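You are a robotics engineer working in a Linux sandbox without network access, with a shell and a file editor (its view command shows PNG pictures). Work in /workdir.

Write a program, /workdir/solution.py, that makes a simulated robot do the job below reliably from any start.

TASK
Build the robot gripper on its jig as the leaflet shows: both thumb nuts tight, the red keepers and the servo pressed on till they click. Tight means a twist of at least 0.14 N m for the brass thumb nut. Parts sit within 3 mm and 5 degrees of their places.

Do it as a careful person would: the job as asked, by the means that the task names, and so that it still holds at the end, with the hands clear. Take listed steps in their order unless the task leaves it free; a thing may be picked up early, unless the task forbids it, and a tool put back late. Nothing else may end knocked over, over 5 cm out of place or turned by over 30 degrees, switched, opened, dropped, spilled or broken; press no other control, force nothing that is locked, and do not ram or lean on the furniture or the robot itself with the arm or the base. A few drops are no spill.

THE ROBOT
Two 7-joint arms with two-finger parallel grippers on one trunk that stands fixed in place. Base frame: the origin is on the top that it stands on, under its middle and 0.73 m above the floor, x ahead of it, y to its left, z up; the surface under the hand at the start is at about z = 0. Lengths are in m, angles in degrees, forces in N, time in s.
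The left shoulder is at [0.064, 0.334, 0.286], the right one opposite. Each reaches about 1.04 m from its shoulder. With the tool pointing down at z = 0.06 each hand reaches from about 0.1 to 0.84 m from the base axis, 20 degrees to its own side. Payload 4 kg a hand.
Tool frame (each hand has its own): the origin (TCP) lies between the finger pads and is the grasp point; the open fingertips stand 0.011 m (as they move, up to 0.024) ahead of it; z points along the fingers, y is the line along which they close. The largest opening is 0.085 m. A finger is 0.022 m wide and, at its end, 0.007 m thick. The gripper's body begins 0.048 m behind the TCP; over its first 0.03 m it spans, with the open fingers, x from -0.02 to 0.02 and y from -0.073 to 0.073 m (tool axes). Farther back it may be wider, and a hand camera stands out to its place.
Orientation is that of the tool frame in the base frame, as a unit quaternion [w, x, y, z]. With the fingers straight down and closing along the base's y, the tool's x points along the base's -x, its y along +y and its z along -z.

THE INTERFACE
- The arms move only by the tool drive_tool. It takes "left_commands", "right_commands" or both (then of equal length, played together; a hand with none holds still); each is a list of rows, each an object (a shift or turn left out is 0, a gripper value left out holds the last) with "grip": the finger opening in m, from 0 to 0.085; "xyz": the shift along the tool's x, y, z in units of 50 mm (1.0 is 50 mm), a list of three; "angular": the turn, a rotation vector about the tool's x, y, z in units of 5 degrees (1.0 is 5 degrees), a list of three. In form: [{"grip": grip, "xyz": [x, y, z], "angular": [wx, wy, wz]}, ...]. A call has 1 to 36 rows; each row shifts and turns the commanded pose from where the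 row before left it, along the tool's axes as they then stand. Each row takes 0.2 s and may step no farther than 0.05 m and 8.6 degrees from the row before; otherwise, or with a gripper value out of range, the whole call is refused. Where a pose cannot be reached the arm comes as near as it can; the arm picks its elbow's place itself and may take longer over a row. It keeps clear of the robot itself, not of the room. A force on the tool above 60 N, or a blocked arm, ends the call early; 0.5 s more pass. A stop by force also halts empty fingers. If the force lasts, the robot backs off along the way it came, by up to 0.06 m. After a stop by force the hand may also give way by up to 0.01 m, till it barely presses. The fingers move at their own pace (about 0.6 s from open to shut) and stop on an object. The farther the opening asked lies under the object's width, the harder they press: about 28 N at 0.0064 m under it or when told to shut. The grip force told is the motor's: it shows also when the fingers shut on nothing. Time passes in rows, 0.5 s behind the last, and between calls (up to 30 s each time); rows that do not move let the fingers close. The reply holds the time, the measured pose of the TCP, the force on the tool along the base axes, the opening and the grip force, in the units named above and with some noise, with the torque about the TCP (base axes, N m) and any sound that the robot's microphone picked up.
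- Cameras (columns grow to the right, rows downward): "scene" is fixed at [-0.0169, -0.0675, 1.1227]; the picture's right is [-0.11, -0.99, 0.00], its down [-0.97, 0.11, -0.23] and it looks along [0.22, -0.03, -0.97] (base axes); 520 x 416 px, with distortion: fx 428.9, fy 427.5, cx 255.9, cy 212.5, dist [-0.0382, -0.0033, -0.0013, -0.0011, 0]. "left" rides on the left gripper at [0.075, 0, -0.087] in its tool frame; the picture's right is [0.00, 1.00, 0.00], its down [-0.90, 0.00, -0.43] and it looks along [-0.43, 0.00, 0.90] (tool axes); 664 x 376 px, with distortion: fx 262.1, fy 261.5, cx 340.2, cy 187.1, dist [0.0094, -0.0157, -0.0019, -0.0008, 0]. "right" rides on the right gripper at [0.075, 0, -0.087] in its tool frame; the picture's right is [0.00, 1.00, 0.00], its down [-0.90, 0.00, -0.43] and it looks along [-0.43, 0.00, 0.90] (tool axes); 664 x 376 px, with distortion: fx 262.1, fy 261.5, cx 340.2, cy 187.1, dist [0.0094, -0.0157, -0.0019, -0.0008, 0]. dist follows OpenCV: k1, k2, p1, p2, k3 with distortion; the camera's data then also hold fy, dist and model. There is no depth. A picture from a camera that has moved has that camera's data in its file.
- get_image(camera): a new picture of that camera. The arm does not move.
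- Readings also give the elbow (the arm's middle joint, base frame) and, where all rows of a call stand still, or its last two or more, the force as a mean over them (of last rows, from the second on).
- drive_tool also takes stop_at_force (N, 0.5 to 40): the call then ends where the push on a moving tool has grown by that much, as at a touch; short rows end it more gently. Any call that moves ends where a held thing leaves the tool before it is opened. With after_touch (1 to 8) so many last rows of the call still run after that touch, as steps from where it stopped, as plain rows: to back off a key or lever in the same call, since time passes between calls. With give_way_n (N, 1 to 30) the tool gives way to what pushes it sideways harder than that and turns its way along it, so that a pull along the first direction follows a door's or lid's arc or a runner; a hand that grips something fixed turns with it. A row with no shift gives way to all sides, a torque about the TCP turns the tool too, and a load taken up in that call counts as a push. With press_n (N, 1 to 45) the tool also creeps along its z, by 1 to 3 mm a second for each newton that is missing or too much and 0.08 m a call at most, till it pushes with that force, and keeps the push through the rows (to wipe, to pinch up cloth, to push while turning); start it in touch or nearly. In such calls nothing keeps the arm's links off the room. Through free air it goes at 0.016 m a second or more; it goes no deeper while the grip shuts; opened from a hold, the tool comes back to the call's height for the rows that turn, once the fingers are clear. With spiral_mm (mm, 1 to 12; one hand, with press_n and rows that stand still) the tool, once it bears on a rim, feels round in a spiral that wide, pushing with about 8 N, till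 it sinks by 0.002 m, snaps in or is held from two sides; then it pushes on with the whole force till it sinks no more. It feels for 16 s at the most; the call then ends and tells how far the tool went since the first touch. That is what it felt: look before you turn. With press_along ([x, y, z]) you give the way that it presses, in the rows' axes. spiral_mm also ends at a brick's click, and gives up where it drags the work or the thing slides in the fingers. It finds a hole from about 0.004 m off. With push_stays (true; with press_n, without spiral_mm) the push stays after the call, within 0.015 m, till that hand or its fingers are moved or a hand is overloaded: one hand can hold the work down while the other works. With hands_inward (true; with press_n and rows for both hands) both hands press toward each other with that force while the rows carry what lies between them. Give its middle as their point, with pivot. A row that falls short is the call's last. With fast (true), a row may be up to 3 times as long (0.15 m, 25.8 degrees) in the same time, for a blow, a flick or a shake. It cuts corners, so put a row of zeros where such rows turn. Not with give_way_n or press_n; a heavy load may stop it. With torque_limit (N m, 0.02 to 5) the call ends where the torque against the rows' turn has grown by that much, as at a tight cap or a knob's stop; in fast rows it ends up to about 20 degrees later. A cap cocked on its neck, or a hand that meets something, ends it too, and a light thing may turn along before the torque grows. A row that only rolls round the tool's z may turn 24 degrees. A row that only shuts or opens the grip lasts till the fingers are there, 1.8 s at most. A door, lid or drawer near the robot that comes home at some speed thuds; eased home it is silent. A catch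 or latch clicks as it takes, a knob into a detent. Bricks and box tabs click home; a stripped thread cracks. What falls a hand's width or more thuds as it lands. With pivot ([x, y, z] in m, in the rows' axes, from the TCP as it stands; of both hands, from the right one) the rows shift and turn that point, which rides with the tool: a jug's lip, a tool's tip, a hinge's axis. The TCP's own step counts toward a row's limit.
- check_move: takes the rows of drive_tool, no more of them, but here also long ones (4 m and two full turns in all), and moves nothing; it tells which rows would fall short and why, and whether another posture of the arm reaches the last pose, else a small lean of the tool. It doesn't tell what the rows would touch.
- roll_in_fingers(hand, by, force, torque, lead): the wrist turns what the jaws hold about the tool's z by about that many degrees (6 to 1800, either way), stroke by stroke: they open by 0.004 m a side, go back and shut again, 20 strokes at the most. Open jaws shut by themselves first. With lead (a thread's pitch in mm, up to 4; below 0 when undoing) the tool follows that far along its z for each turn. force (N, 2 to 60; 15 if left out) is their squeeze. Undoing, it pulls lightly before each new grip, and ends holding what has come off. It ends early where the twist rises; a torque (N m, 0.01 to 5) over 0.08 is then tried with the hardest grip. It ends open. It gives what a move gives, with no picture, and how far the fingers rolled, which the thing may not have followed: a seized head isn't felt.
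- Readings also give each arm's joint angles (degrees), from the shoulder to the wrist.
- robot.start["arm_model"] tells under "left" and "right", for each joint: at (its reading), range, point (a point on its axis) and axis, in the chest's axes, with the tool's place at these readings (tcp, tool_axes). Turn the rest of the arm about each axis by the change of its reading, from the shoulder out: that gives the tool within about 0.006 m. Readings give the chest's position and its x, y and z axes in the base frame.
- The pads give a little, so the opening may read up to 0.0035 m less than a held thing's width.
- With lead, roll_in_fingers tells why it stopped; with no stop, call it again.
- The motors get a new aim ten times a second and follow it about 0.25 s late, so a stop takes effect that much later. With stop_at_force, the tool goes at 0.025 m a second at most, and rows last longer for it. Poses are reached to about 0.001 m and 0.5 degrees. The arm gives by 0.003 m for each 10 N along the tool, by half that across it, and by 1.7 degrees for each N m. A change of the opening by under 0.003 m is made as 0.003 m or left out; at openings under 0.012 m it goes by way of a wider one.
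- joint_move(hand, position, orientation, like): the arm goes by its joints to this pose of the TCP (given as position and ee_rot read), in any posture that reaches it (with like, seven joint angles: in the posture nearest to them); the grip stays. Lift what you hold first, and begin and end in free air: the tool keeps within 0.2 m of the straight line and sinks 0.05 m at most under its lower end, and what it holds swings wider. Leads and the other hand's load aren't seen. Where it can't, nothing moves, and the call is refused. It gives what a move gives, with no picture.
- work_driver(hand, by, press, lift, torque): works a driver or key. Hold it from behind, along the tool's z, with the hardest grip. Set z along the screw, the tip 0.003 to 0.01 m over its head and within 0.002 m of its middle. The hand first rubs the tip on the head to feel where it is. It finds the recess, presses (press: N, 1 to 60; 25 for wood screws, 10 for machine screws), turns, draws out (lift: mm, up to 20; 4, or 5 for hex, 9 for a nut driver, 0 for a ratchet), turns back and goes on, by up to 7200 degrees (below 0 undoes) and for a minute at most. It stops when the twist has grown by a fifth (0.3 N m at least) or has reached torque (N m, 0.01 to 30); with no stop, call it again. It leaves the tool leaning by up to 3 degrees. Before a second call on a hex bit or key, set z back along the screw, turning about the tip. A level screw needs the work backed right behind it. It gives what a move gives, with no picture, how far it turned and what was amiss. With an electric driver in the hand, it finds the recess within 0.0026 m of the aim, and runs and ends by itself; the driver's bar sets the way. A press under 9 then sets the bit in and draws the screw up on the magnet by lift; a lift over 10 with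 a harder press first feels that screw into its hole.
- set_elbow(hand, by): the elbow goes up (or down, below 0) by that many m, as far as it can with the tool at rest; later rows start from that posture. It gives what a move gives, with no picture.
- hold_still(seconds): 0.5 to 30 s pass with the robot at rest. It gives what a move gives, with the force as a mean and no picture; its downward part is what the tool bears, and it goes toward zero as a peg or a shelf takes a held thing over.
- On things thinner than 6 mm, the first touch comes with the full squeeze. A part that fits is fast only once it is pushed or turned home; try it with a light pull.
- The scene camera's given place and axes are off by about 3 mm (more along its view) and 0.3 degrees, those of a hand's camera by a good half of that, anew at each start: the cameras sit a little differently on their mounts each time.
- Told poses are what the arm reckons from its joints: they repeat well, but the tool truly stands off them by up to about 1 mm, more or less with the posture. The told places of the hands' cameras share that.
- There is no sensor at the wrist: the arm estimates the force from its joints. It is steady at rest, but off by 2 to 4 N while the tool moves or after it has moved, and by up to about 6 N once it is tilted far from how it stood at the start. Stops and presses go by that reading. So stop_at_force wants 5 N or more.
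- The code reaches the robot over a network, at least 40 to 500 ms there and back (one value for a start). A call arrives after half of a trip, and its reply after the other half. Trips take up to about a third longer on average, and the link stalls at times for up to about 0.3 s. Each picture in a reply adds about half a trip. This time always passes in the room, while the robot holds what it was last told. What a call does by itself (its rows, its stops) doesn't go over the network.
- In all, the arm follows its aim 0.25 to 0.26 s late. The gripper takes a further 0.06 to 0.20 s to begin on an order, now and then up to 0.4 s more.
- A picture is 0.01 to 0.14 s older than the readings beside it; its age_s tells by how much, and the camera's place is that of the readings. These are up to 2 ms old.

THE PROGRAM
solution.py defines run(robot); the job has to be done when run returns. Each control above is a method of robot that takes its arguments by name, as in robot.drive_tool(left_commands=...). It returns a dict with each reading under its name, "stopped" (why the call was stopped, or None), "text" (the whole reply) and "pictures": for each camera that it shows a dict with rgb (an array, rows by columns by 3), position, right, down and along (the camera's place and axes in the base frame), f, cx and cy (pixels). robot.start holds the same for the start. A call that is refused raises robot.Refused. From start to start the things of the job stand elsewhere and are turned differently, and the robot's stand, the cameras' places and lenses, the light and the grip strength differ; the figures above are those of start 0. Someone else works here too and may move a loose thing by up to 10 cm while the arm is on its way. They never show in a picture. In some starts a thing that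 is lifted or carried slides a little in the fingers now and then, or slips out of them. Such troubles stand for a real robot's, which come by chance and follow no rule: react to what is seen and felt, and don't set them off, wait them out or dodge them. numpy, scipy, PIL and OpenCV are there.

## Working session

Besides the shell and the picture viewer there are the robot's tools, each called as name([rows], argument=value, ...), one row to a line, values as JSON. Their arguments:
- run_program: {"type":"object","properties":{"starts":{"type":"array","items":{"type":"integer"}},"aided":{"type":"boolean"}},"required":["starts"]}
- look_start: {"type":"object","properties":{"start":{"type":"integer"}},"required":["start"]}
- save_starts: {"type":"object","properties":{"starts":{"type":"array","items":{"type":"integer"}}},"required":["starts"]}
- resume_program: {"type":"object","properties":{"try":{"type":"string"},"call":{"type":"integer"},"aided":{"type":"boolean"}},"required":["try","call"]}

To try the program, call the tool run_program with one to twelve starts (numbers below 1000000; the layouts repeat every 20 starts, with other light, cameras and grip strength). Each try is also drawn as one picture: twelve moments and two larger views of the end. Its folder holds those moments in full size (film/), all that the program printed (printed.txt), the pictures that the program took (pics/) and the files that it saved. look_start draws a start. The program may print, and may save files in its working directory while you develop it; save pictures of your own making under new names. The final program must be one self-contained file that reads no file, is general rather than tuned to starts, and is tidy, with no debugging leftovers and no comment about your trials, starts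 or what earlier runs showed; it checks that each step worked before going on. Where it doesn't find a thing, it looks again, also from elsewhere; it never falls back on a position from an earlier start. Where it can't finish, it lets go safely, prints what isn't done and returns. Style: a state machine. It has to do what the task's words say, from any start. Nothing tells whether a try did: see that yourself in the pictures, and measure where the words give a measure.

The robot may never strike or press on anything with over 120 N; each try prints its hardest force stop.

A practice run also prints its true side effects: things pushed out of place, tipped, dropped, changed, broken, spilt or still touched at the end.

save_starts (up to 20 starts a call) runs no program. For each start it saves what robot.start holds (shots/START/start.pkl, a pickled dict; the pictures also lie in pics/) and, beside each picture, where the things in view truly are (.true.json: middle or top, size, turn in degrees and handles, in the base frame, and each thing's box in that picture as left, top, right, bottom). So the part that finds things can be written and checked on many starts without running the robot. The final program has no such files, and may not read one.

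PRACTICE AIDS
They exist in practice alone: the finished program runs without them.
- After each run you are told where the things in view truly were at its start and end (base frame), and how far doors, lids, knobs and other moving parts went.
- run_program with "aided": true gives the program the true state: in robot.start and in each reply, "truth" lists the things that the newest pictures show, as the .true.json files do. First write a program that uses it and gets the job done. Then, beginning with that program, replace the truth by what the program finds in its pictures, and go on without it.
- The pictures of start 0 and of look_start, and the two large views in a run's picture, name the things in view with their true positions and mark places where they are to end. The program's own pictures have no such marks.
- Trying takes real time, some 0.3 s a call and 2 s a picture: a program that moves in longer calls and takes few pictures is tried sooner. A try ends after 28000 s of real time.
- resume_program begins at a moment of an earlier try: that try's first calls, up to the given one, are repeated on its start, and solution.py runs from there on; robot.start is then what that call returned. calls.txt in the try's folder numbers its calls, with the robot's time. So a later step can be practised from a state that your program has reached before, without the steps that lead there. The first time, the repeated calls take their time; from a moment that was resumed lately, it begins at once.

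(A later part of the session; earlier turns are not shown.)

```bash
cd /workdir; cat src/e_search.py src/f_arm.py
```

```text
# ---------------------------------------------------------------- finding things

class TableMap:
    """A map of where any of the views shows the bare green table."""
    CELL, CORNER, SIZE = 4.0, np.array([-100.0, -1000.0]), (250, 500)

    def __init__(self, views):
        cells = np.mgrid[:self.SIZE[0], :self.SIZE[1]].reshape(2, -1).T
        points = np.insert(self.CORNER + cells * self.CELL, 2, 4, 1)
        green = np.full(len(points), -1.0)
        for view in views:
            seen = view.shows(points)
            green[seen] = np.maximum(green[seen], view.tint_at(TINTS.index("green"), view.project(points[seen])))
        self.covered = np.where(green < 0, 0, 1 - 2 * green).reshape(self.SIZE).astype(np.float32)
        self.bare = ndimage.binary_opening(self.covered < -0.5, iterations=2)
        self.spots = points[self.bare.ravel()] * [1, 1, 0]

    def cells(self, points):
        cells = np.round((points[..., :2] - self.CORNER) / self.CELL).astype(int)
        return tuple(np.moveaxis(np.clip(cells, 0, np.subtract(self.SIZE, 1)), -1, 0))

    def distances(self, points):
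        """How far each cell lies from the nearest of these points, as seen from above."""
        free = np.ones(self.SIZE, bool)
        free[self.cells(points)] = False
        return ndimage.distance_transform_edt(free) * self.CELL

    def drawn(self, outlines, frame, corner, size):
        mask = np.zeros(size, np.uint8)
        for outline in outlines:
            cells = (apply(frame, np.insert(outline, 2, 0, 1))[:, :2] - corner) / self.CELL
            cv2.fillPoly(mask, [np.round(cells[:, ::-1]).astype(np.int32)], 1)
        return mask

    def locate(self, outlines):
        """The pose at which these outlines cover the table with green all round them."""
        half = int(np.linalg.norm(np.vstack(outlines), axis=1).max() / self.CELL) + 8
        best = (0.0, None)
        for yaw in range(0, 360, 3):
            inside = self.drawn(outlines, flat_pose(0, 0, 0, yaw), -half * self.CELL, (2 * half + 1,) * 2)
            ring = cv2.dilate(inside, np.ones((9, 9))) - inside
            scores = cv2.filter2D(self.covered, -1, inside / inside.sum() - ring / ring.sum(),
                                  borderType=cv2.BORDER_CONSTANT)
            if scores.max() > best[0]:
                x, y = self.CORNER + self.CELL * np.array(np.unravel_index(scores.argmax(), self.SIZE))
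                best = (scores.max(), flat_pose(x, y, 0, yaw))
        if best[0] < 1.0:
            return None
        self.covered[self.drawn(outlines, best[1], self.CORNER, self.SIZE) > 0] = 0
        return best[1]


def calibrate(jig, views, others=()):
    """Finds how each camera sits on its mount, such that all views agree on one level jig."""
    hands = list({view.hand.side: view.hand for view in views}.values())
    fits = [Fit(jig.shape, jig.pose, [view], others, (4, 4, 4, 1, 1, 1), most=1500) for view in views]
    fits = [fit for fit in fits if fit.edges > 0.35 and fit.in_sight > 0.25]
    arm_play = np.diag(np.square([0.4, 0.4, 0.4, 0.1, 0.1, 0.1]))
    weights = [np.linalg.cholesky(np.linalg.inv(np.linalg.inv(fit.certainty) + arm_play)).T for fit in fits]

    def unpack(values):
        errors = [pose(v[:3], turn(v[3:], np.linalg.norm(v[3:]))) for v in values[3:].reshape(-1, 6)]
        return jig.pose @ flat_pose(values[0], values[1], 0, values[2]), errors

    def misfit(values):
        frame, errors = unpack(values)
        terms = [values[:3] / 20, values[3:] / np.tile([3, 3, 3, 0.25, 0.25, 0.25], len(hands))]
        for fit, weight in zip(fits, weights):
            view = fit.views[0]
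            seen = view.told @ errors[hands.index(view.hand)] @ inverse(view.eye) @ fit.pose
            terms.append(weight @ np.append(seen[:3, 3] - frame[:3, 3], turn_vector(seen[:3, :3] @ frame[:3, :3].T)))
        return np.concatenate(terms)

    jig.pose, errors = unpack(least_squares(misfit, np.zeros(3 + 6 * len(hands))).x)
    for hand, error in zip(hands, errors):
        hand.camera_error = error
    return len(fits)


def blobs(kind, view, unexplained):
    """The patches of a kind's colour in a view, each as how odd its size is, the view, its middle and radius."""
    for tint, usual in kind.marks.items():
        mask = ((view.tints[tint] > 0.5) & unexplained).astype(np.uint8)
        _, _, stats, middles = cv2.connectedComponentsWithStats(cv2.morphologyEx(mask, cv2.MORPH_OPEN, None))
        for (_, _, width, height, area), middle in zip(stats[1:], view.on_level(middles, 15)[1:]):
            scale = view.scale_at(middle)
            radius = np.hypot(width, height) / 2 / scale
            if area / scale ** 2 > 50 + kind.shape.radius and radius < 160 and scale > 0.5:
                yield abs(np.log(radius / usual)), view, middle, radius


def template(shape, frame, view):
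    """Probes for a shape at a pose: the layer of the search maps, the pixel and the weight of each."""
    eye = apply(inverse(frame), view.eye[:3, 3])
    edges, faces = slice(0, 260), slice(0, 90)
    rays = eye - shape.points[edges]
    first, second = np.sum(shape.first[edges] * rays, 1) > 0, np.sum(shape.second[edges] * rays, 1) > 0
    rim = np.flatnonzero(first != (second & ~shape.paint[edges]))
    front = np.flatnonzero(np.sum(shape.face_normals[faces] * unit(eye - shape.face_points[faces]), 1) > 0.5)
    points = np.vstack([shape.points[rim], shape.points[rim] + shape.steps[rim], shape.face_points[front]])
    start, end, inside = np.split(view.project(apply(frame, points)), [len(rim), 2 * len(rim)])
    along = end - start
    slant = np.round(np.arctan2(along[:, 0], -along[:, 1]) * SLANTS / np.pi).astype(int) % SLANTS
    lengths = np.linalg.norm(along, axis=1)
    order = np.argsort(np.append(rim / edges.stop, front / faces.stop))
    return (np.append(len(TINTS) + slant, shape.face_tint[front])[order],
            np.round(np.vstack([start, inside])).astype(int)[order],
            np.append(0.65 * lengths / lengths.sum(), np.full(len(front), 0.35 / max(len(front), 1)))[order])


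def placements(kind, view, up, middle, spread):
    """The poses, with `up` upward and within `spread` of a point, whose outline suits a view best."""
    shape = kind.shape
    spins = 1 if kind.round and abs(up[2]) > 0.99 else int(12 + 1.1 * shape.radius)
    centre = view.on_level(view.project(middle), 6 - ((shape.corners - shape.centre) @ up).min())[0]
    grid = np.mgrid[-spread:spread + 1:2.5, -spread:spread + 1:2.5].reshape(2, -1).T
    grid = np.round(view.scale_at(centre) * grid[np.linalg.norm(grid, axis=1) <= spread]).astype(int)
    maps, frames, merits = view.search_maps(), [], np.zeros(spins)
    for i in range(spins):
        rot = turn(Z, 360 * i / spins) @ lying(up)
        frame = pose(centre - rot @ shape.centre, rot)
        layers, pixels, weights = template(shape, frame, view)
        offsets = grid
        for count in (24, len(layers)):
            columns = np.clip(pixels[:count, 0] + offsets[:, :1], 0, view.size[0] - 1)
            rows = np.clip(pixels[:count, 1] + offsets[:, 1:], 0, view.size[1] - 1)
            scores = maps[layers[:count], rows, columns] @ weights[:count]
            offsets = offsets[np.argsort(-scores)[:40]]
        frames.append((frame, view.project(centre) + offsets[0]))
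        merits[i] = scores.max() / 255
    peaks = np.flatnonzero((merits >= ndimage.maximum_filter1d(merits, spins // 6 + 1, mode="wrap")) & (merits > 0.45))
    return [shifted(frames[i][0], view.on_level(frames[i][1], centre[2])[0] - centre)
            for i in peaks[np.argsort(-merits[peaks])][:3]]


def best_views(shape, frame, views, most=4):
    points = apply(frame, shape.face_points[:30])
    worth = np.array([view.shows(points).mean() * view.scale_at(points.mean(0)) for view in views])
    return [views[i] for i in np.argsort(-worth)[:most] if worth[i] > 0.35 * worth.max()]


def best_fit(kind, fits):
    """The fit above the table with the most evidence; a plain underside suits too easily and counts for less."""
    def merit(fit):
        lowest = apply(fit.pose, kind.shape.corners)[:, 2].min()
        return fit.evidence * (0.93 if kind.tilt(fit.pose) > 135 else 1) * (0.3 + 0.7 * ramp(lowest, -12, -3))

    return max(fits, key=merit, default=None)


def polished(kind, fit):
    """A fit, or a better one with the part rolled about its length."""
    def again(rot, **options):
        start = turned(fit.pose, rot, apply(fit.pose, kind.shape.centre))
        return Fit(kind.shape, start, fit.views, fit.others, most=300, **options)

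    rolls = (-35, -15, 15, 35, 90, -90, 180)
    lines = (X, Y) if kind.round else (fit.pose[:3, 0],)
    fit = best_fit(kind, [fit] + [again(turn(line, roll)) for line in lines for roll in rolls])
    return best_fit(kind, [fit, again(np.eye(3), reaches=(3, 2, 1.5))])


def sighting(kind, views, view, middle, radius, ups, others):
    """The best fit of a kind of part to a patch of colour in one of the views."""
    shape, fits = kind.shape, []
    spread = min(12 + abs(radius - shape.radius), 70)
    for up in ups:
        for frame in placements(kind, view, up, middle, spread):
            reaches = view.scale_at(middle) * np.array([5, 4, 3])
            first = Fit(shape, frame, [view], others, (8, 8, 8, 15, 15, 15), None, reaches, 200)
            if first.score > 0.12:
                fits.append(Fit(shape, first.pose, best_views(shape, first.pose, views), others, most=300))
    fit = best_fit(kind, fits)
    return polished(kind, fit) if fit and fit.score > 0.27 else None


def held_fit(kind, expected, view):
    """How a part lies between the jaws: about as expected, unless the picture clearly shows that it has slid."""
    tool = view.tool

    def fit(start, slack, reaches):
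        return Fit(kind.shape, start, [view], (), slack, tool[:3, :3], reaches, 900)

    near = fit(expected, (2, 2, 1, 2, 2, 3), (7, 5, 3, 2, 1.5, 1.5))
    starts = [turned(expected, turn(tool[:3, 1], swing), apply(tool, (0, 0, 18))) for swing in (0, -12, 12)]
    far = max((fit(start, (6, 3, 5, 6, 15, 6), (14, 10, 7, 5, 3, 2, 1.5)) for start in starts),
              key=lambda found: found.score)
    log('  near', near.score, 'far', far.score, gap(near.pose, far.pose, kind.shape.centre))  # DEV
    return far if far.score > near.score + 0.05 else near


# ---------------------------------------------------------------- the arms

class Interrupted(Exception):
    """A move ended early, or fell short, where that was not meant to happen."""


class NoWay(Interrupted):
    """A move was not begun, since the arm cannot get there or not without touching something."""


class Arm:
    """One arm with its hand and camera."""
    UPPER_ARM, FOREARM, HAND = 421.0, 314.0, 309.5
    NEWTONS_PER_MM = 2.4

    def __init__(self, robot, side, readings):
        self.robot, self.side, self.readings = robot, side, readings
        self.sign = 1 if side == "left" else -1
        points = robot.start["arm_model"][side]["point"]
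        self.shoulder = 1000 * np.add(robot.start["chest position"], [*points[0][:2], points[1][2]])
        self.camera_error, self.easing, self.clicked = np.eye(4), [], False

    def read(self, name):
        return np.array(self.readings[f"{self.side}_{name}"], float)

    @property
    def tool(self):
        return pose(1000 * self.read("position"), Rotation.from_quat(np.roll(self.read("ee_rot"), -1)).as_matrix())

    @property
    def opening(self):
        return float(np.clip(1000 * self.read("opening"), 0, WIDEST))

    @property
    def grips(self):
        return self.opening > 2 and self.read("gripper_force") > 3

    def call(self, control, **arguments):
        reply = getattr(self.robot, control)(**arguments)
        self.readings.update(reply)
        self.clicked |= any(sound in str(reply.get("heard")) for sound in ("snap", "click"))
        return reply

    def look(self):
        return View(self.robot.get_image(camera=self.side)["pictures"][self.side], self)

    def links(self, position, direction):
        """The upper arm and the forearm, with the elbow up, for a tool at this place."""
        span = position - self.HAND * direction - self.shoulder
        reach, along = np.clip(np.linalg.norm(span), 150, self.UPPER_ARM + self.FOREARM - 1), unit(span)
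        out = (self.UPPER_ARM ** 2 - self.FOREARM ** 2 + reach ** 2) / (2 * reach)
        upper = along * out + unit(Z - along * along[2]) * np.sqrt(self.UPPER_ARM ** 2 - out ** 2)
        return upper, span - upper

    def roll(self, tool):
        """The angle of the last joint."""
        hinge = unit(np.cross(self.links(tool[:3, 3], tool[:3, 2])[1], tool[:3, 2]))
        return -bearing((-hinge @ tool[:3, 1], hinge @ tool[:3, 0]))

    def with_roll(self, position, direction, roll):
        y = -turn(direction, roll) @ unit(np.cross(self.links(position, direction)[1], direction))
        return pose(position, np.column_stack([np.cross(y, direction), y, direction]))

    def strain(self, tool):
        """Zero for an easy pose, more toward the ends of the joints, infinite beyond them."""
        upper, fore = self.links(tool[:3, 3], tool[:3, 2])
        reach, bend = np.linalg.norm(upper + fore), angle(fore, tool[:3, 2])
        spare = np.array([(reach - 249) / 40, (715 - reach) / 60, (112 - bend) / 10, (bend - 12) / 10,
                          (166 - abs(self.roll(tool))) / 40])
        return np.inf if spare.min() < 0 else 2 * float(np.sum(np.maximum(1 - spare, 0) ** 2))

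    def arc(self, start, goal, step):
        """Poses that swing the wrist round the shoulder and roll the hand the way its joint allows."""
        def polar(tool):
            span = tool[:3, 3] - self.HAND * tool[:3, 2] - self.shoulder
            return np.array([np.hypot(*span[:2]), bearing(span), tool[2, 3], self.roll(tool), *tool[:3, 2]])

        first, last, rolled = polar(start), polar(goal), self.sign * self.read("joint angles")[6]
        first[3] = rolled + wrap(first[3] - rolled)
        out, swing, rise, roll = (last - first)[:4]
        length = np.linalg.norm([out, np.radians(swing) * max(first[0], last[0]), rise])
        count = int(max(length, 6 * np.hypot(roll - swing, angle(first[4:], last[4:]))) / step) + 1
        path = []
        for radius, heading, height, roll, *direction in np.linspace(first, last, count + 1):
            position = self.shoulder + turn(Z, heading) @ X * radius + self.HAND * unit(direction)
            path.append(self.with_roll(np.append(position[:2], height), unit(direction), roll))
        return path

    def rows(self, path, step, swing=8.4):
        rows, now = [], self.tool
        for goal in path:
            start, count = now, int(max(np.divide(gap(now, goal), (step, swing)))) + 1
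            for i in range(1, count + 1):
                change, now = inverse(now) @ blend(start, goal, i / count), blend(start, goal, i / count)
                rows.append({"xyz": (change[:3, 3] / 50).tolist(),
                             "angular": (turn_vector(change[:3, :3]) / 5).tolist()})
        return rows

    def drive(self, rows, **limits):
        """Plays rows, after taking off any push that the last move has left on."""
        rows, self.easing = self.easing + rows, []
        for first in range(0, len(rows), 36):
            reply = self.call("drive_tool", **{f"{self.side}_commands": rows[first:first + 36]}, **limits)
            if reply["stopped"]:
                break
        return reply

    def can_follow(self, path):
        corners = [path[i] for i in np.unique(np.linspace(0, len(path) - 1, 30).round().astype(int))]
        reply = self.robot.check_move(**{f"{self.side}_commands": self.rows(corners, 2000, 360)})
        return "fall short" not in reply["text"]

    def move(self, *path, step=49, opening=None):
        """Goes through free air along these poses, after setting the jaws if an opening is given."""
        jaws = [] if opening is None or abs(opening - self.opening) < 1 else [{"grip": opening / 1000}]
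        reply = self.drive(jaws + self.rows(path, step) + [{}])
        if reply["stopped"] or (path and max(gap(self.tool, path[-1])) > 8):
            raise Interrupted(reply["stopped"] or "the arm fell short")

    def settle(self, goal, point=(0, 0, 20)):
        """Goes to a pose close by, and corrects for as long as that brings the tool nearer."""
        for _ in range(3):
            self.move(goal, step=20)
            distance, twist = gap(self.tool, goal, point)
            if distance < 0.35 and twist < 0.4:
                break

    def feel(self, goal, force, step=5):
        """Goes slowly toward a pose, till something pushes back; tells how far short it stopped."""
        way = unit(goal[:3, 3] - self.tool[:3, 3])
        stopped = self.drive(self.rows([goal], step), stop_at_force=force)["stopped"]
        short = float(way @ (goal[:3, 3] - self.tool[:3, 3]))
        if short > 1 and not stopped:
            self.easing = self.rows([shifted(self.tool, -short * way)], 20) + [{}]
        return short

    def push(self, force, rows, **options):
        """Plays rows while pressing straight down."""
        reply = self.drive(rows, press_n=force, press_along=(-self.tool[2, :3]).tolist(), **options)
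        self.easing = self.rows([shifted(self.tool, force / self.NEWTONS_PER_MM * Z)], 20) + [{}]
        return reply

    def grip(self, opening):
        self.drive([{"grip": opening / 1000}, {}])

    def parking(self):
        position = self.shoulder * [1, 1, 0] + turn(Z, 60 * self.sign) @ [360, 0, 260]
        return self.with_roll(position, -Z, np.clip(self.roll(self.tool), -130, 130))
```

```bash
cd /workdir; cat src/g_workplace.py src/h_planner.py
```

```text
# ---------------------------------------------------------------- the workplace

class Workplace:
    """What is known of the table and of everything on it."""
    SURE, FAIR = 0.52, 0.33

    def __init__(self, shoulders):
        self.parts = [Part(kind, seat) for kind, seat in leaflet_steps()]
        self.jig = Body(Shape(jig_solids(), 1, 2))
        self.trays = Body(Shape(tray_solids() + rest_solids(), 2, 3))
        self.leaflet = Body(Shape(leaflet_solids(), 6, 12))
        posts = [Solid(circle(x, y, 55), 0, z + 60, "grey") for x, y, z in shoulders]
        self.trunk = Body(Shape(posts + [Solid(circle(0, 0, 58), 0, 600, "grey")], 8, 12), np.eye(4))
        self.wall = Body(Shape([Solid(rectangle(-10, 0, -1000, 1000), 0, 500, "grey")], 10, 25))
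        self.table = None

    def next_part(self):
        return next((part for part in self.parts if not part.fixed), None)

    def loose(self):
        return [part for part in self.parts if part.pose is not None and not part.mounted]

    def missing(self):
        return [part for part in self.parts if part.pose is None]

    def lacks(self, kind):
        return [part for part in self.missing() if part.kind is kind]

    def bodies(self, but=()):
        bodies = [self.jig, self.trays, self.leaflet, self.trunk, self.wall] + self.parts
        return [body for body in bodies if body.pose is not None and body not in but]

    def cloud(self, but=(), near=None):
        """Points on all that the hand may not touch; low ones only where they lie near a point."""
        points = np.vstack([body.cloud for body in self.bodies(but)])
        points = points[points[:, 2] > 1]
        if near is not None:
            points = points[np.linalg.norm(points[:, :2] - near[:2], axis=1) < np.clip(5 * points[:, 2], 130, 400)]
        return points

    def screens(self, point, but=()):
        """The bodies that may hide something at this point from a camera."""
        return [body for body in self.parts + [self.leaflet] if body.pose is not None and body not in but
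                and np.linalg.norm(body.centre - point) < body.shape.radius + 70]

    def neighbours(self, body, within, but):
        """The loose parts that lie within some distance of a body, as seen from above, the nearest first."""
        outline = cKDTree(body.cloud[:, :2])
        distances = {part: outline.query(part.cloud[:, :2], distance_upper_bound=within)[0].min()
                     for part in self.loose() if part is not but}
        return sorted((part for part in distances if distances[part] < within), key=distances.get)

    def find_bench(self, views):
        """Finds the jig with its trays, the leaflet and the wall, and calibrates the cameras on the way."""
        table, plates = TableMap(views), jig_solids()[:1] + tray_solids()
        found = table.locate([plate.rings[0] for plate in plates])
        if found is None:
            return False
        bench = Body(Shape(jig_solids() + tray_solids(), 2, 3))
        bench.pose = Fit(bench.shape, shifted(found, 8 * Z), views, slack=(9, 9, 1e-3, 1e-3, 1e-3, 3),
                         reaches=(12, 8, 5, 3)).pose
        if min(calibrate(bench, views), calibrate(bench, views)) < 4:
            return False
        self.table, self.jig.pose, self.trays.pose = table, bench.pose, bench.pose
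        self.wall.pose = pose((table.spots[:, 0].max(), 0, 0))
        found = table.locate([rectangle(-96, 96, -210, 210)])
        if found is not None:
            guess = found @ flat_pose(0, 0, 0, 0 if found[:3, 0] @ found[:3, 3] > 0 else 180) @ pose((-96, 0, 0))
            self.leaflet.pose = Fit(self.leaflet.shape, guess, views, slack=(4, 4, 1e-3, 1e-3, 1e-3, 1)).pose
        return True

    def find_parts(self, views):
        """Looks for the missing parts in what the known ones leave unexplained."""
        kinds, doubtful = dict.fromkeys(part.kind for part in self.missing()), []
        for upright in (True, False):
            for kind in kinds:
                patches = [blob for view in views if self.lacks(kind)
                           for blob in blobs(kind, view, self.unexplained(view)) if self.on_table(blob[2])]
                for _, view, middle, radius in sorted(patches, key=lambda blob: blob[0])[:30]:
                    if self.lacks(kind) and all(np.linalg.norm(part.centre - middle) > 12 for part in self.loose()):
                        ups = kind.ups[:1] if upright else kind.ups[1:]
                        fit = sighting(kind, views, view, middle, radius, ups, self.screens(middle))
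                        if fit and fit.score > self.SURE and kind.tilt(fit.pose) < 50:
                            self.claim(kind, fit)
                        elif fit and fit.score > self.FAIR:
                            doubtful.append((kind, fit))
        for kind, fit in sorted(doubtful, key=lambda item: item[0].tilt(item[1].pose) / 2000 - item[1].score):
            self.claim(kind, fit)

    def unexplained(self, view):
        hulls = [body.cloud for body in self.parts + [self.leaflet] if body.pose is not None]
        hulls += [np.vstack([np.insert(post.rings[0], 2, z, 1) for z in (0, 0.6 * view.eye[2, 3])])
                  for post in self.trunk.shape.solids]
        return view.open & ndimage.binary_erosion(view.beside(hulls), iterations=2)

    def on_table(self, point):
        return np.all((point[:2] > self.table.spots.min(0)[:2]) & (point[:2] < self.table.spots.max(0)[:2]))

    def claim(self, kind, fit):
        """Gives a missing part the pose of a fit, unless no part could lie there."""
        shape = kind.shape
        inner = apply(fit.pose, shape.face_points[:200] - 2 * shape.face_normals[:200])
        taken = any(body.shape.contains(apply(inverse(body.pose), inner)).mean() > 0.1
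                    for body in self.screens(inner.mean(0)))
        lacking = self.lacks(kind)
        if lacking and not taken and fit.in_sight > 0.5 and -6 < apply(fit.pose, shape.corners)[:, 2].min() < 65:
            lacking[0].pose = kind.righted(self.rested(fit).pose)
            lacking[0].fit = fit  # DEV

    def rested(self, fit):
        """The part of a fit laid level on what is under it, where that suits the pictures as well."""
        shape = fit.shape
        up = max(np.vstack([fit.pose[:3, :3].T, -fit.pose[:3, :3].T]), key=lambda axis: axis[2])
        level = turned(fit.pose, turn_between(up, Z), apply(fit.pose, shape.centre))
        points = apply(level, shape.face_points)
        sole = apply(inverse(self.jig.pose), points[points[:, 2] < points[:, 2].min() + 0.3])
        floor = max([self.jig.pose[2, 3] + solid.z1 for solid in self.jig.shape.solids + self.trays.shape.solids
                     if solid.covers(sole[:, :2]).mean() > 0.2], default=0)
        level = shifted(level, (floor - points[:, 2].min()) * Z)
        if np.abs(apply(level, shape.corners) - apply(fit.pose, shape.corners)).max() < 3 + 60 / shape.radius:
            flat = Fit(shape, level, fit.views, fit.others, (5, 5, 1e-3, 1e-3, 1e-3, 5), None, (4, 3, 2, 1.5), 300)
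            if flat.score > fit.score - 0.04:
                return flat
        return fit

    def refit(self, part, views):
        """Measures a part anew in close views; it counts as missing if they do not show it there."""
        fit = Fit(part.shape, part.pose, views, self.screens(part.centre, [part]), (6, 6, 6, 20, 20, 20),
                  reaches=(12, 8, 5, 3, 2, 1.5))
        fit = polished(part.kind, fit)
        part.fit = fit  # DEV
        if fit.score > 0.42 and fit.in_sight > 0.5:
            part.pose = part.kind.righted(self.rested(fit).pose)
        else:
            part.lose()

    def refit_seated(self, part, seat, view):
        """Measures how high and how level a part stands on its pins; tells whether the view shows it there."""
        part.pose = shifted(seat, (0 if part.driven else part.kind.standing) * Z)
        fit = Fit(part.shape, part.pose, [view], self.screens(part.centre, [part]), (0.3, 0.3, 5, 3, 3, 0.5),
                  reaches=(12, 8, 5, 3, 2, 1.5))
        log('inspect', part.kind.name, fit.score, apply(fit.pose, part.shape.centre) - apply(seat, part.shape.centre), turn_vector(fit.pose[:3, :3] @ seat[:3, :3].T), true_of(part))  # DEV
        part.pose = fit.pose
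        return fit.score > 0.42 and part.rise_over(seat) < part.kind.standing + SEATED

    def refresh(self, views, but=()):
        """Forgets the loose parts that the views show to be gone from their places."""
        for part in self.loose():
            near = best_views(part.shape, part.pose, views)
            if part not in but and near and near[0].scale_at(part.centre) > 0.7:
                fit = Fit(part.shape, part.pose, near, self.screens(part.centre, [part]), (3, 3, 3, 3, 3, 3), most=200)
                if fit.in_sight > 0.75 and fit.score < 0.25:
                    log('gone', part.kind.name, part.centre, fit.score, fit.in_sight)  # DEV
                    part.lose()

    def jig_in(self, view):
        """The jig's pose as one close view shows it, which takes in the arm's small error at that place."""
        fit = Fit(self.assembly(), self.jig.pose, [view], self.loose(), (2, 2, 1.5, 0.1, 0.1, 0.3), most=2500)
        log('  jig', fit.edges, fit.pose[:3, 3] - self.jig.pose[:3, 3], turn_vector(fit.pose[:3, :3] @ self.jig.pose[:3, :3].T))  # DEV
        return fit.pose

    def assembly(self):
        """The jig with what is mounted on it, as one shape."""
        solids = jig_solids()
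        for part in self.parts:
            if part.fixed:
                solids += [solid.moved(part.seat) for solid in part.shape.solids]
        return Shape(solids, 0.8, 2)


# ---------------------------------------------------------------- planning

RELEASE_GAP = 2.5
CROWDED = 70
APPROACH_GAPS = ((6.0, 0.0), (3.5, 1.0), (2.2, 4.0))


class Hold:
    """A way to have a part between the jaws: the tool's pose in the part's frame, fingertips at the grip."""

    def __init__(self, kind, point, y, z, cost):
        self.kind, self.cost, self.tips = kind, cost, pose(point, np.column_stack([np.cross(y, z), y, z]))

    def contact(self):
        """The width between the pads, its middle, and the depth from which both pads touch."""
        shape = self.kind.shape
        x, y, z = apply(inverse(self.tips), np.vstack([shape.face_points, shape.points])).T
        between = (np.abs(x) < 11) & (np.abs(y) < WIDEST / 2) & (z < 4) & (z > -34)
        y, z = y[between], z[between]
        return np.ptp(y), (y.max() + y.min()) / 2, max(z[y > y.max() - 0.5].min(), z[y < y.min() + 0.5].min())

    @property
    def width(self):
        return self.contact[0]

    def tool(self, depth=0.0):
        return self.tips @ pose((0, self.contact[1], depth - fingertip(min(self.width, WIDEST))))

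    def room(self, frame, play, cloud):
        """How deep the fingers can go round the part at this pose, with this play on each side."""
        if self.width + 2 * play > WIDEST:
            return -np.inf
        boxes = gripper_boxes(self.width + 2 * play, self.width + 1)
        return min(headroom(frame @ self.tool(), padded(boxes, 1.3), cloud),
                   headroom(shifted(frame @ self.tool(), 500 * Z), boxes, apply(frame, self.kind.shape.cloud) + 500 * Z))


def square_holds(kind):
    """Holds from above with the pads flat on the part, fit for mounting it."""
    for point, line, cost in kind.grips:
        for y, pitch in itertools.product((line, -line), (0,) if kind.round else (0, -10, 10, -20, 20)):
            if cost < 5:
                yield Hold(kind, point, y, turn(y, pitch) @ -Z, cost + abs(pitch) / 4)


def any_holds(kind, up):
    """Holds of all sorts on a part that lies with `up` upward, good enough for moving it."""
    for point, line, cost in kind.grips:
        for y in (line, -line):
            slope, x = 90 - angle(y, up), unit(np.cross(y, up))
            rises = {slope if abs(slope - rise) < 6 else rise for rise in (slope, 0, -12, 12)} if abs(slope) < 55 else ()
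            for rise, pitch, aside in itertools.product(rises, range(-60, 61, 10), (0, -6, 6)):
                closing = turn(x, rise - slope) @ y
                z = turn(closing, pitch) @ turn(x, rise) @ -up
                yield Hold(kind, point + aside * np.cross(closing, z), closing, z,
                           cost + abs(pitch) / 15 + abs(slope - rise) / 5 + abs(aside) / 8)


class Plan:
    """Which arm takes a part how, and the pose that the part is to get."""

    def __init__(self, arm, part, hold, depth, play, target, mounting, cost):
        self.arm, self.part, self.target, self.mounting, self.cost = arm, part, target, mounting, cost
        self.hold, self.width, self.opening = hold.tool(depth), hold.width, hold.width + 2 * play
        self.misses = 0

    @property
    def pick(self):
        return self.part.pose @ self.hold


class Planner:
    """Finds holds, free places and paths that keep the hand clear of everything."""

    def __init__(self, place, arms):
        self.place, self.arms, self.failures = place, arms, []

    def burden(self, arm, tool):
        """The cost of an arm's pose; it grows where things have gone wrong before."""
        cost = arm.strain(tool)
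        if np.isfinite(cost):
            cost += 4 * sum(other is arm and np.linalg.norm((tool - failed)[:3, 3]) < 12 and gap(tool, failed)[1] < 14
                            for other, failed in self.failures)
        return cost

    def effort(self, arm, tool):
        """The cost of bringing an arm to a pose."""
        cost = self.burden(arm, tool)
        if np.isfinite(cost):
            cost += gap(arm.tool, tool)[0] / 400 + abs(arm.roll(tool) - arm.roll(arm.tool)) / 150
        return cost

    def plan_for(self, part):
        """A plan to mount a part, or else to move it, or what is in its way, to a free spot."""
        place = self.place
        seated = Body(part.shape, place.jig.pose @ part.seat)
        plan = next(filter(None, map(self.moving, place.neighbours(seated, 24, part))), None)
        if plan is None and not place.neighbours(seated, 3, part):
            plan = self.mounting(part)
        if plan is None:
            crowd = place.neighbours(seated, CROWDED, part) + place.neighbours(part, CROWDED, part)
            culprits = (other for other in crowd if self.mounting(part, [other]))
            plan = next(filter(None, map(self.moving, itertools.chain(culprits, [part], crowd))), None)
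        return plan

    @staticmethod
    def bite(hold, frame, cloud, most, least):
        """The best depth and play for taking a part, with their cost; None if the fingers find no room."""
        for play, cost in APPROACH_GAPS:
            depth = min(most, hold.room(frame, play, cloud))
            if depth >= hold.contact[2] + least:
                yield cost + 1.2 * max(0, hold.contact[2] + 7 - depth), depth, play
                if depth >= most:
                    break

    def seat_room(self, part, hold, seat, cloud):
        turns = part.kind.likenesses[:12:2] if part.kind.round else [np.eye(4)]
        play = 4.5 if part.kind.round else RELEASE_GAP
        return min(hold.room(seat @ spin, play, cloud) for spin in turns)

    def can_mount(self, plan):
        """Whether the hand finds room at the seat with the part as it now lies between the jaws."""
        tool, boxes = plan.target @ plan.hold, gripper_boxes(plan.width + 2 * RELEASE_GAP, plan.width)
        room = headroom(tool, padded(boxes, -0.5), self.place.cloud([plan.part], tool[:3, 3]))
        log('  room', room, plan.arm.strain(tool))  # DEV
        return room > -1 and angle(tool[:3, 2], -Z) < 35

    def mounting(self, part, but=()):
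        """A plan that takes a part straight to its seat, or None."""
        place, kind = self.place, part.kind
        seat = place.jig.pose @ part.seat
        here, there = place.cloud([part, *but], part.centre), place.cloud([part, *but], seat[:3, 3])
        options, best = [], None
        for hold, arm in itertools.product(square_holds(kind), self.arms):
            pick = part.pose @ hold.tool()
            cost = hold.cost + self.effort(arm, pick) if pick[2, 2] < -0.75 else np.inf
            targets = [seat @ likeness for likeness in kind.likenesses if likeness[2, 2] > 0 and cost < np.inf]
            options += [(cost + self.burden(arm, target @ hold.tool()) * 2
                         + abs(arm.roll(target @ hold.tool()) - (60 if kind.round else arm.roll(pick))) / 150,
                         hold, arm, target) for target in targets]
        for cost, hold, arm, target in sorted(options, key=lambda option: option[0])[:200]:
            if cost >= (best.cost if best else 14):
                break
            most = min(8, hold.tips[2, 3] - 1.2, self.seat_room(part, hold, target, there))
            for extra, depth, play in self.bite(hold, part.pose, here, most, 4.5):
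                if cost + extra < (best.cost if best else 14):
                    best = Plan(arm, part, hold, depth, play, target, True, cost + extra)
        return best

    def moving(self, part):
        """A plan that lays a part down on a free spot, upright if that can be done, or None."""
        here, options, best = self.place.cloud([part], part.centre), [], None
        for hold in any_holds(part.kind, part.pose[2, :3]):
            pick = part.pose @ hold.tips @ pose((0, 0, -20))
            options += [(hold.cost + self.effort(arm, pick), hold, arm) for arm in self.arms]
        for cost, hold, arm in sorted(options, key=lambda option: option[0]):
            if cost >= (best.cost if best else 70):
                break
            for extra, depth, play in self.bite(hold, part.pose, here, 4, 3):
                for less in (0, 1.5, 3):
                    total = cost + extra + self.laying(part.kind, hold.tool(depth - less), hold.width)[0] + 1.2 * less
                    if total < (best.cost if best else 70) and depth - less >= hold.contact[2] + 3:
                        best = Plan(arm, part, hold, depth - less, play, None, False, total)
        if best:
            best.target = self.free_spot(best)
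        return best if best and best.target is not None else None

    @staticmethod
    def laying(kind, hold, width):
        """The cost and the pose, over the origin, at which a part so held is best let go on the table."""
        hand = apply(hold, box_corners(padded(gripper_boxes(min(width + 2 * RELEASE_GAP, WIDEST), width), 1)))
        best = (np.inf, None)
        for up in (Z, -Z, Y, -Y):
            level = pose(rot=lying(up)) @ pose(-kind.shape.centre)
            pointing = (level @ hold)[:3, 2]
            for lean in np.arange(0, min(angle(pointing, -Z), kind.lean / (1 + abs(up[1]))) + 1e-3, 3):
                frame = pose(rot=turn(np.cross(pointing, -Z), lean)) @ level
                lowest = (kind.shape.corners @ frame[2, :3]).min()
                fall = max(0.3, lowest - (hand @ frame[2, :3]).min())
                cost = kind.tilt(level) / 5 + lean / 8 + (fall if fall <= 2.5 else 70 + 4 * fall)
                if cost < best[0]:
                    best = (cost, shifted(frame, (fall - lowest - frame[2, 3]) * Z))
        return best

    def free_spot(self, plan):
        """Where on the bare table to lay a part so that it is easy to take from there to its seat."""
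        place, table = self.place, self.place.table
        arm, part, hold, width = plan.arm, plan.part, plan.hold, plan.width
        lay = self.laying(part.kind, hold, width)[1]
        cloud, free = place.cloud([part]), table.bare.copy()
        free[table.cells(cloud)] = False
        clearance, elbow_room = ndimage.distance_transform_edt(free) * table.CELL, table.distances(cloud[cloud[:, 2] > 70])
        wanted = place.next_part()
        if wanted is not part and wanted.pose is not None:
            needed = np.vstack([wanted.cloud, apply(place.jig.pose @ wanted.seat, wanted.shape.cloud)])
            clearance = np.minimum(clearance, table.distances(needed) + 10 - CROWDED)
        spots = thinned(table.spots, 12)
        seat = apply(place.jig.pose @ part.seat, part.shape.centre)
        handy = [np.abs(np.linalg.norm((spots - other.shoulder)[:, :2], axis=1) - 470) < 175 for other in self.arms
                 if abs(np.linalg.norm((seat - other.shoulder)[:2]) - 480) < 190]
        spots = spots[np.any(handy, axis=0) & (elbow_room[table.cells(spots)] > 100)]
        footprint, options = thinned(apply(lay, part.shape.cloud) * [1, 1, 0], 6), []
        for yaw in range(0, 360, 15):
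            frame = flat_pose(0, 0, 0, yaw) @ lay
            room = clearance[table.cells(spots[:, None] + footprint @ turn(Z, yaw).T)].min(1)
            costs = (np.linalg.norm(spots - part.centre, axis=1) / 150 + np.linalg.norm(spots - seat, axis=1) / 400
                     + gap(frame, part.pose)[1] / 90 + np.maximum(30 - room, 0) / 6)
            options += [(costs[i], shifted(frame, spots[i])) for i in np.argsort(costs + 99 * (room < 16))[:40]
                        if room[i] >= 16]
        boxes = padded(gripper_boxes(min(width + 16, WIDEST), width), 4)
        for _, target in sorted(options, key=lambda option: option[0] + self.burden(arm, option[1] @ hold)):
            tool = target @ hold
            if arm.strain(tool) < 2 and headroom(shifted(tool, 500 * Z), boxes, cloud + 500 * Z) > 0:
                return target
        return None

    def lookouts(self, plan, height):
        """Two stops (arm, pose and opening of the jaws) from which to see a part; the last is over its grip."""
        cloud, hover = self.place.cloud(near=plan.part.centre), plan.pick @ pose((0, 0, -height))

        def clear(tool, opening):
            return headroom(tool, padded(gripper_boxes(opening), 6), cloud) > 8 and plan.arm.strain(tool) < 4

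        opening = WIDEST if clear(hover, WIDEST) else plan.opening
        asides = sorted((hover @ pose((0, y, -20)) for y in (-65, 65)), key=lambda tool: gap(tool, plan.arm.tool)[0])
        asides += [hover @ pose((-60, 0, -30)), hover @ pose((0, 0, -60))]
        tools = [tool for tool in asides if clear(tool, opening)][:1] + [hover]
        return [(plan.arm, tool, opening) for tool in tools]

    def vantages(self, point):
        """Three stops of one arm, well apart, that look down on a point and what lies round it."""
        cloud, boxes, options, stops = self.place.cloud(), padded(gripper_boxes(WIDEST), 12), [], []
        for yaw, back, aside in itertools.product(range(0, 360, 30), range(-70, 171, 80), range(-120, 121, 60)):
            tool = pose((*point[:2], 170), tool_down(yaw)) @ pose((back, aside, 0))
            options += [(self.effort(arm, tool) + np.hypot(back - 10, aside) / 60, arm, tool) for arm in self.arms]
        for cost, arm, tool in sorted(options, key=lambda option: option[0]):
            if (cost < np.inf and len(stops) < 3 and headroom(tool, boxes, cloud) > 20
                    and all(arm is other and gap(tool, taken)[0] > 70 for other, taken, _ in stops)):
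                stops.append((arm, tool, WIDEST))
        return stops

    def overhead(self, part):
        """The handiest arm and pose with the fingers straight down over a mounted part."""
        seat = self.place.jig.pose @ part.seat
        position = apply(seat, part.shape.centre * [1, 1, 0]) + (part.shape.high[2] + 46) * Z
        yaws = bearing(seat[:3, 0]) + np.arange(0, 360, 15 if part.kind.round else 90)
        options = [(arm, pose(position, tool_down(yaw))) for arm in self.arms for yaw in yaws]
        return min(options, key=lambda option: self.effort(*option))

    def route(self, arm, goal, opening, load=None):
        """The lowest clear path to a pose, for the hand and the part in it; None if there is none."""
        start, cloud = arm.tool, self.place.cloud([load])
        boxes = gripper_boxes(max(opening, arm.opening), min(opening, arm.opening))
        if load:
            corners = apply(inverse(start) @ load.pose, load.shape.corners)
            boxes = np.vstack([boxes, [[corners.min(0), corners.max(0)]]])
        cloud, poses = np.vstack([thinned(cloud[cloud[:, 2] < 14], 9), cloud[cloud[:, 2] >= 14]]), arm.arc(start, goal, 16)
        low = (0, 45, 55, 65, 80) if load or gap(start, goal)[0] < 100 else ()
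        for height in low + (95, 115, 140, 180, 230, 280, 330):
            def raised(tool):
                return shifted(tool, max(0, height - tool[2, 3]) * Z)

            if all(headroom(shifted(raised(tool), -4 * Z), padded(boxes, min(1 + 2 * min(i, len(poses) - 1 - i), 9)),
                            cloud) > 0 for i, tool in enumerate(poses)):
                path = [raised(tool) for tool in arm.arc(start, goal, 47)]
                return path[int(start[2, 3] >= height):] + [goal] * int(goal[2, 3] < height)
        return None
```

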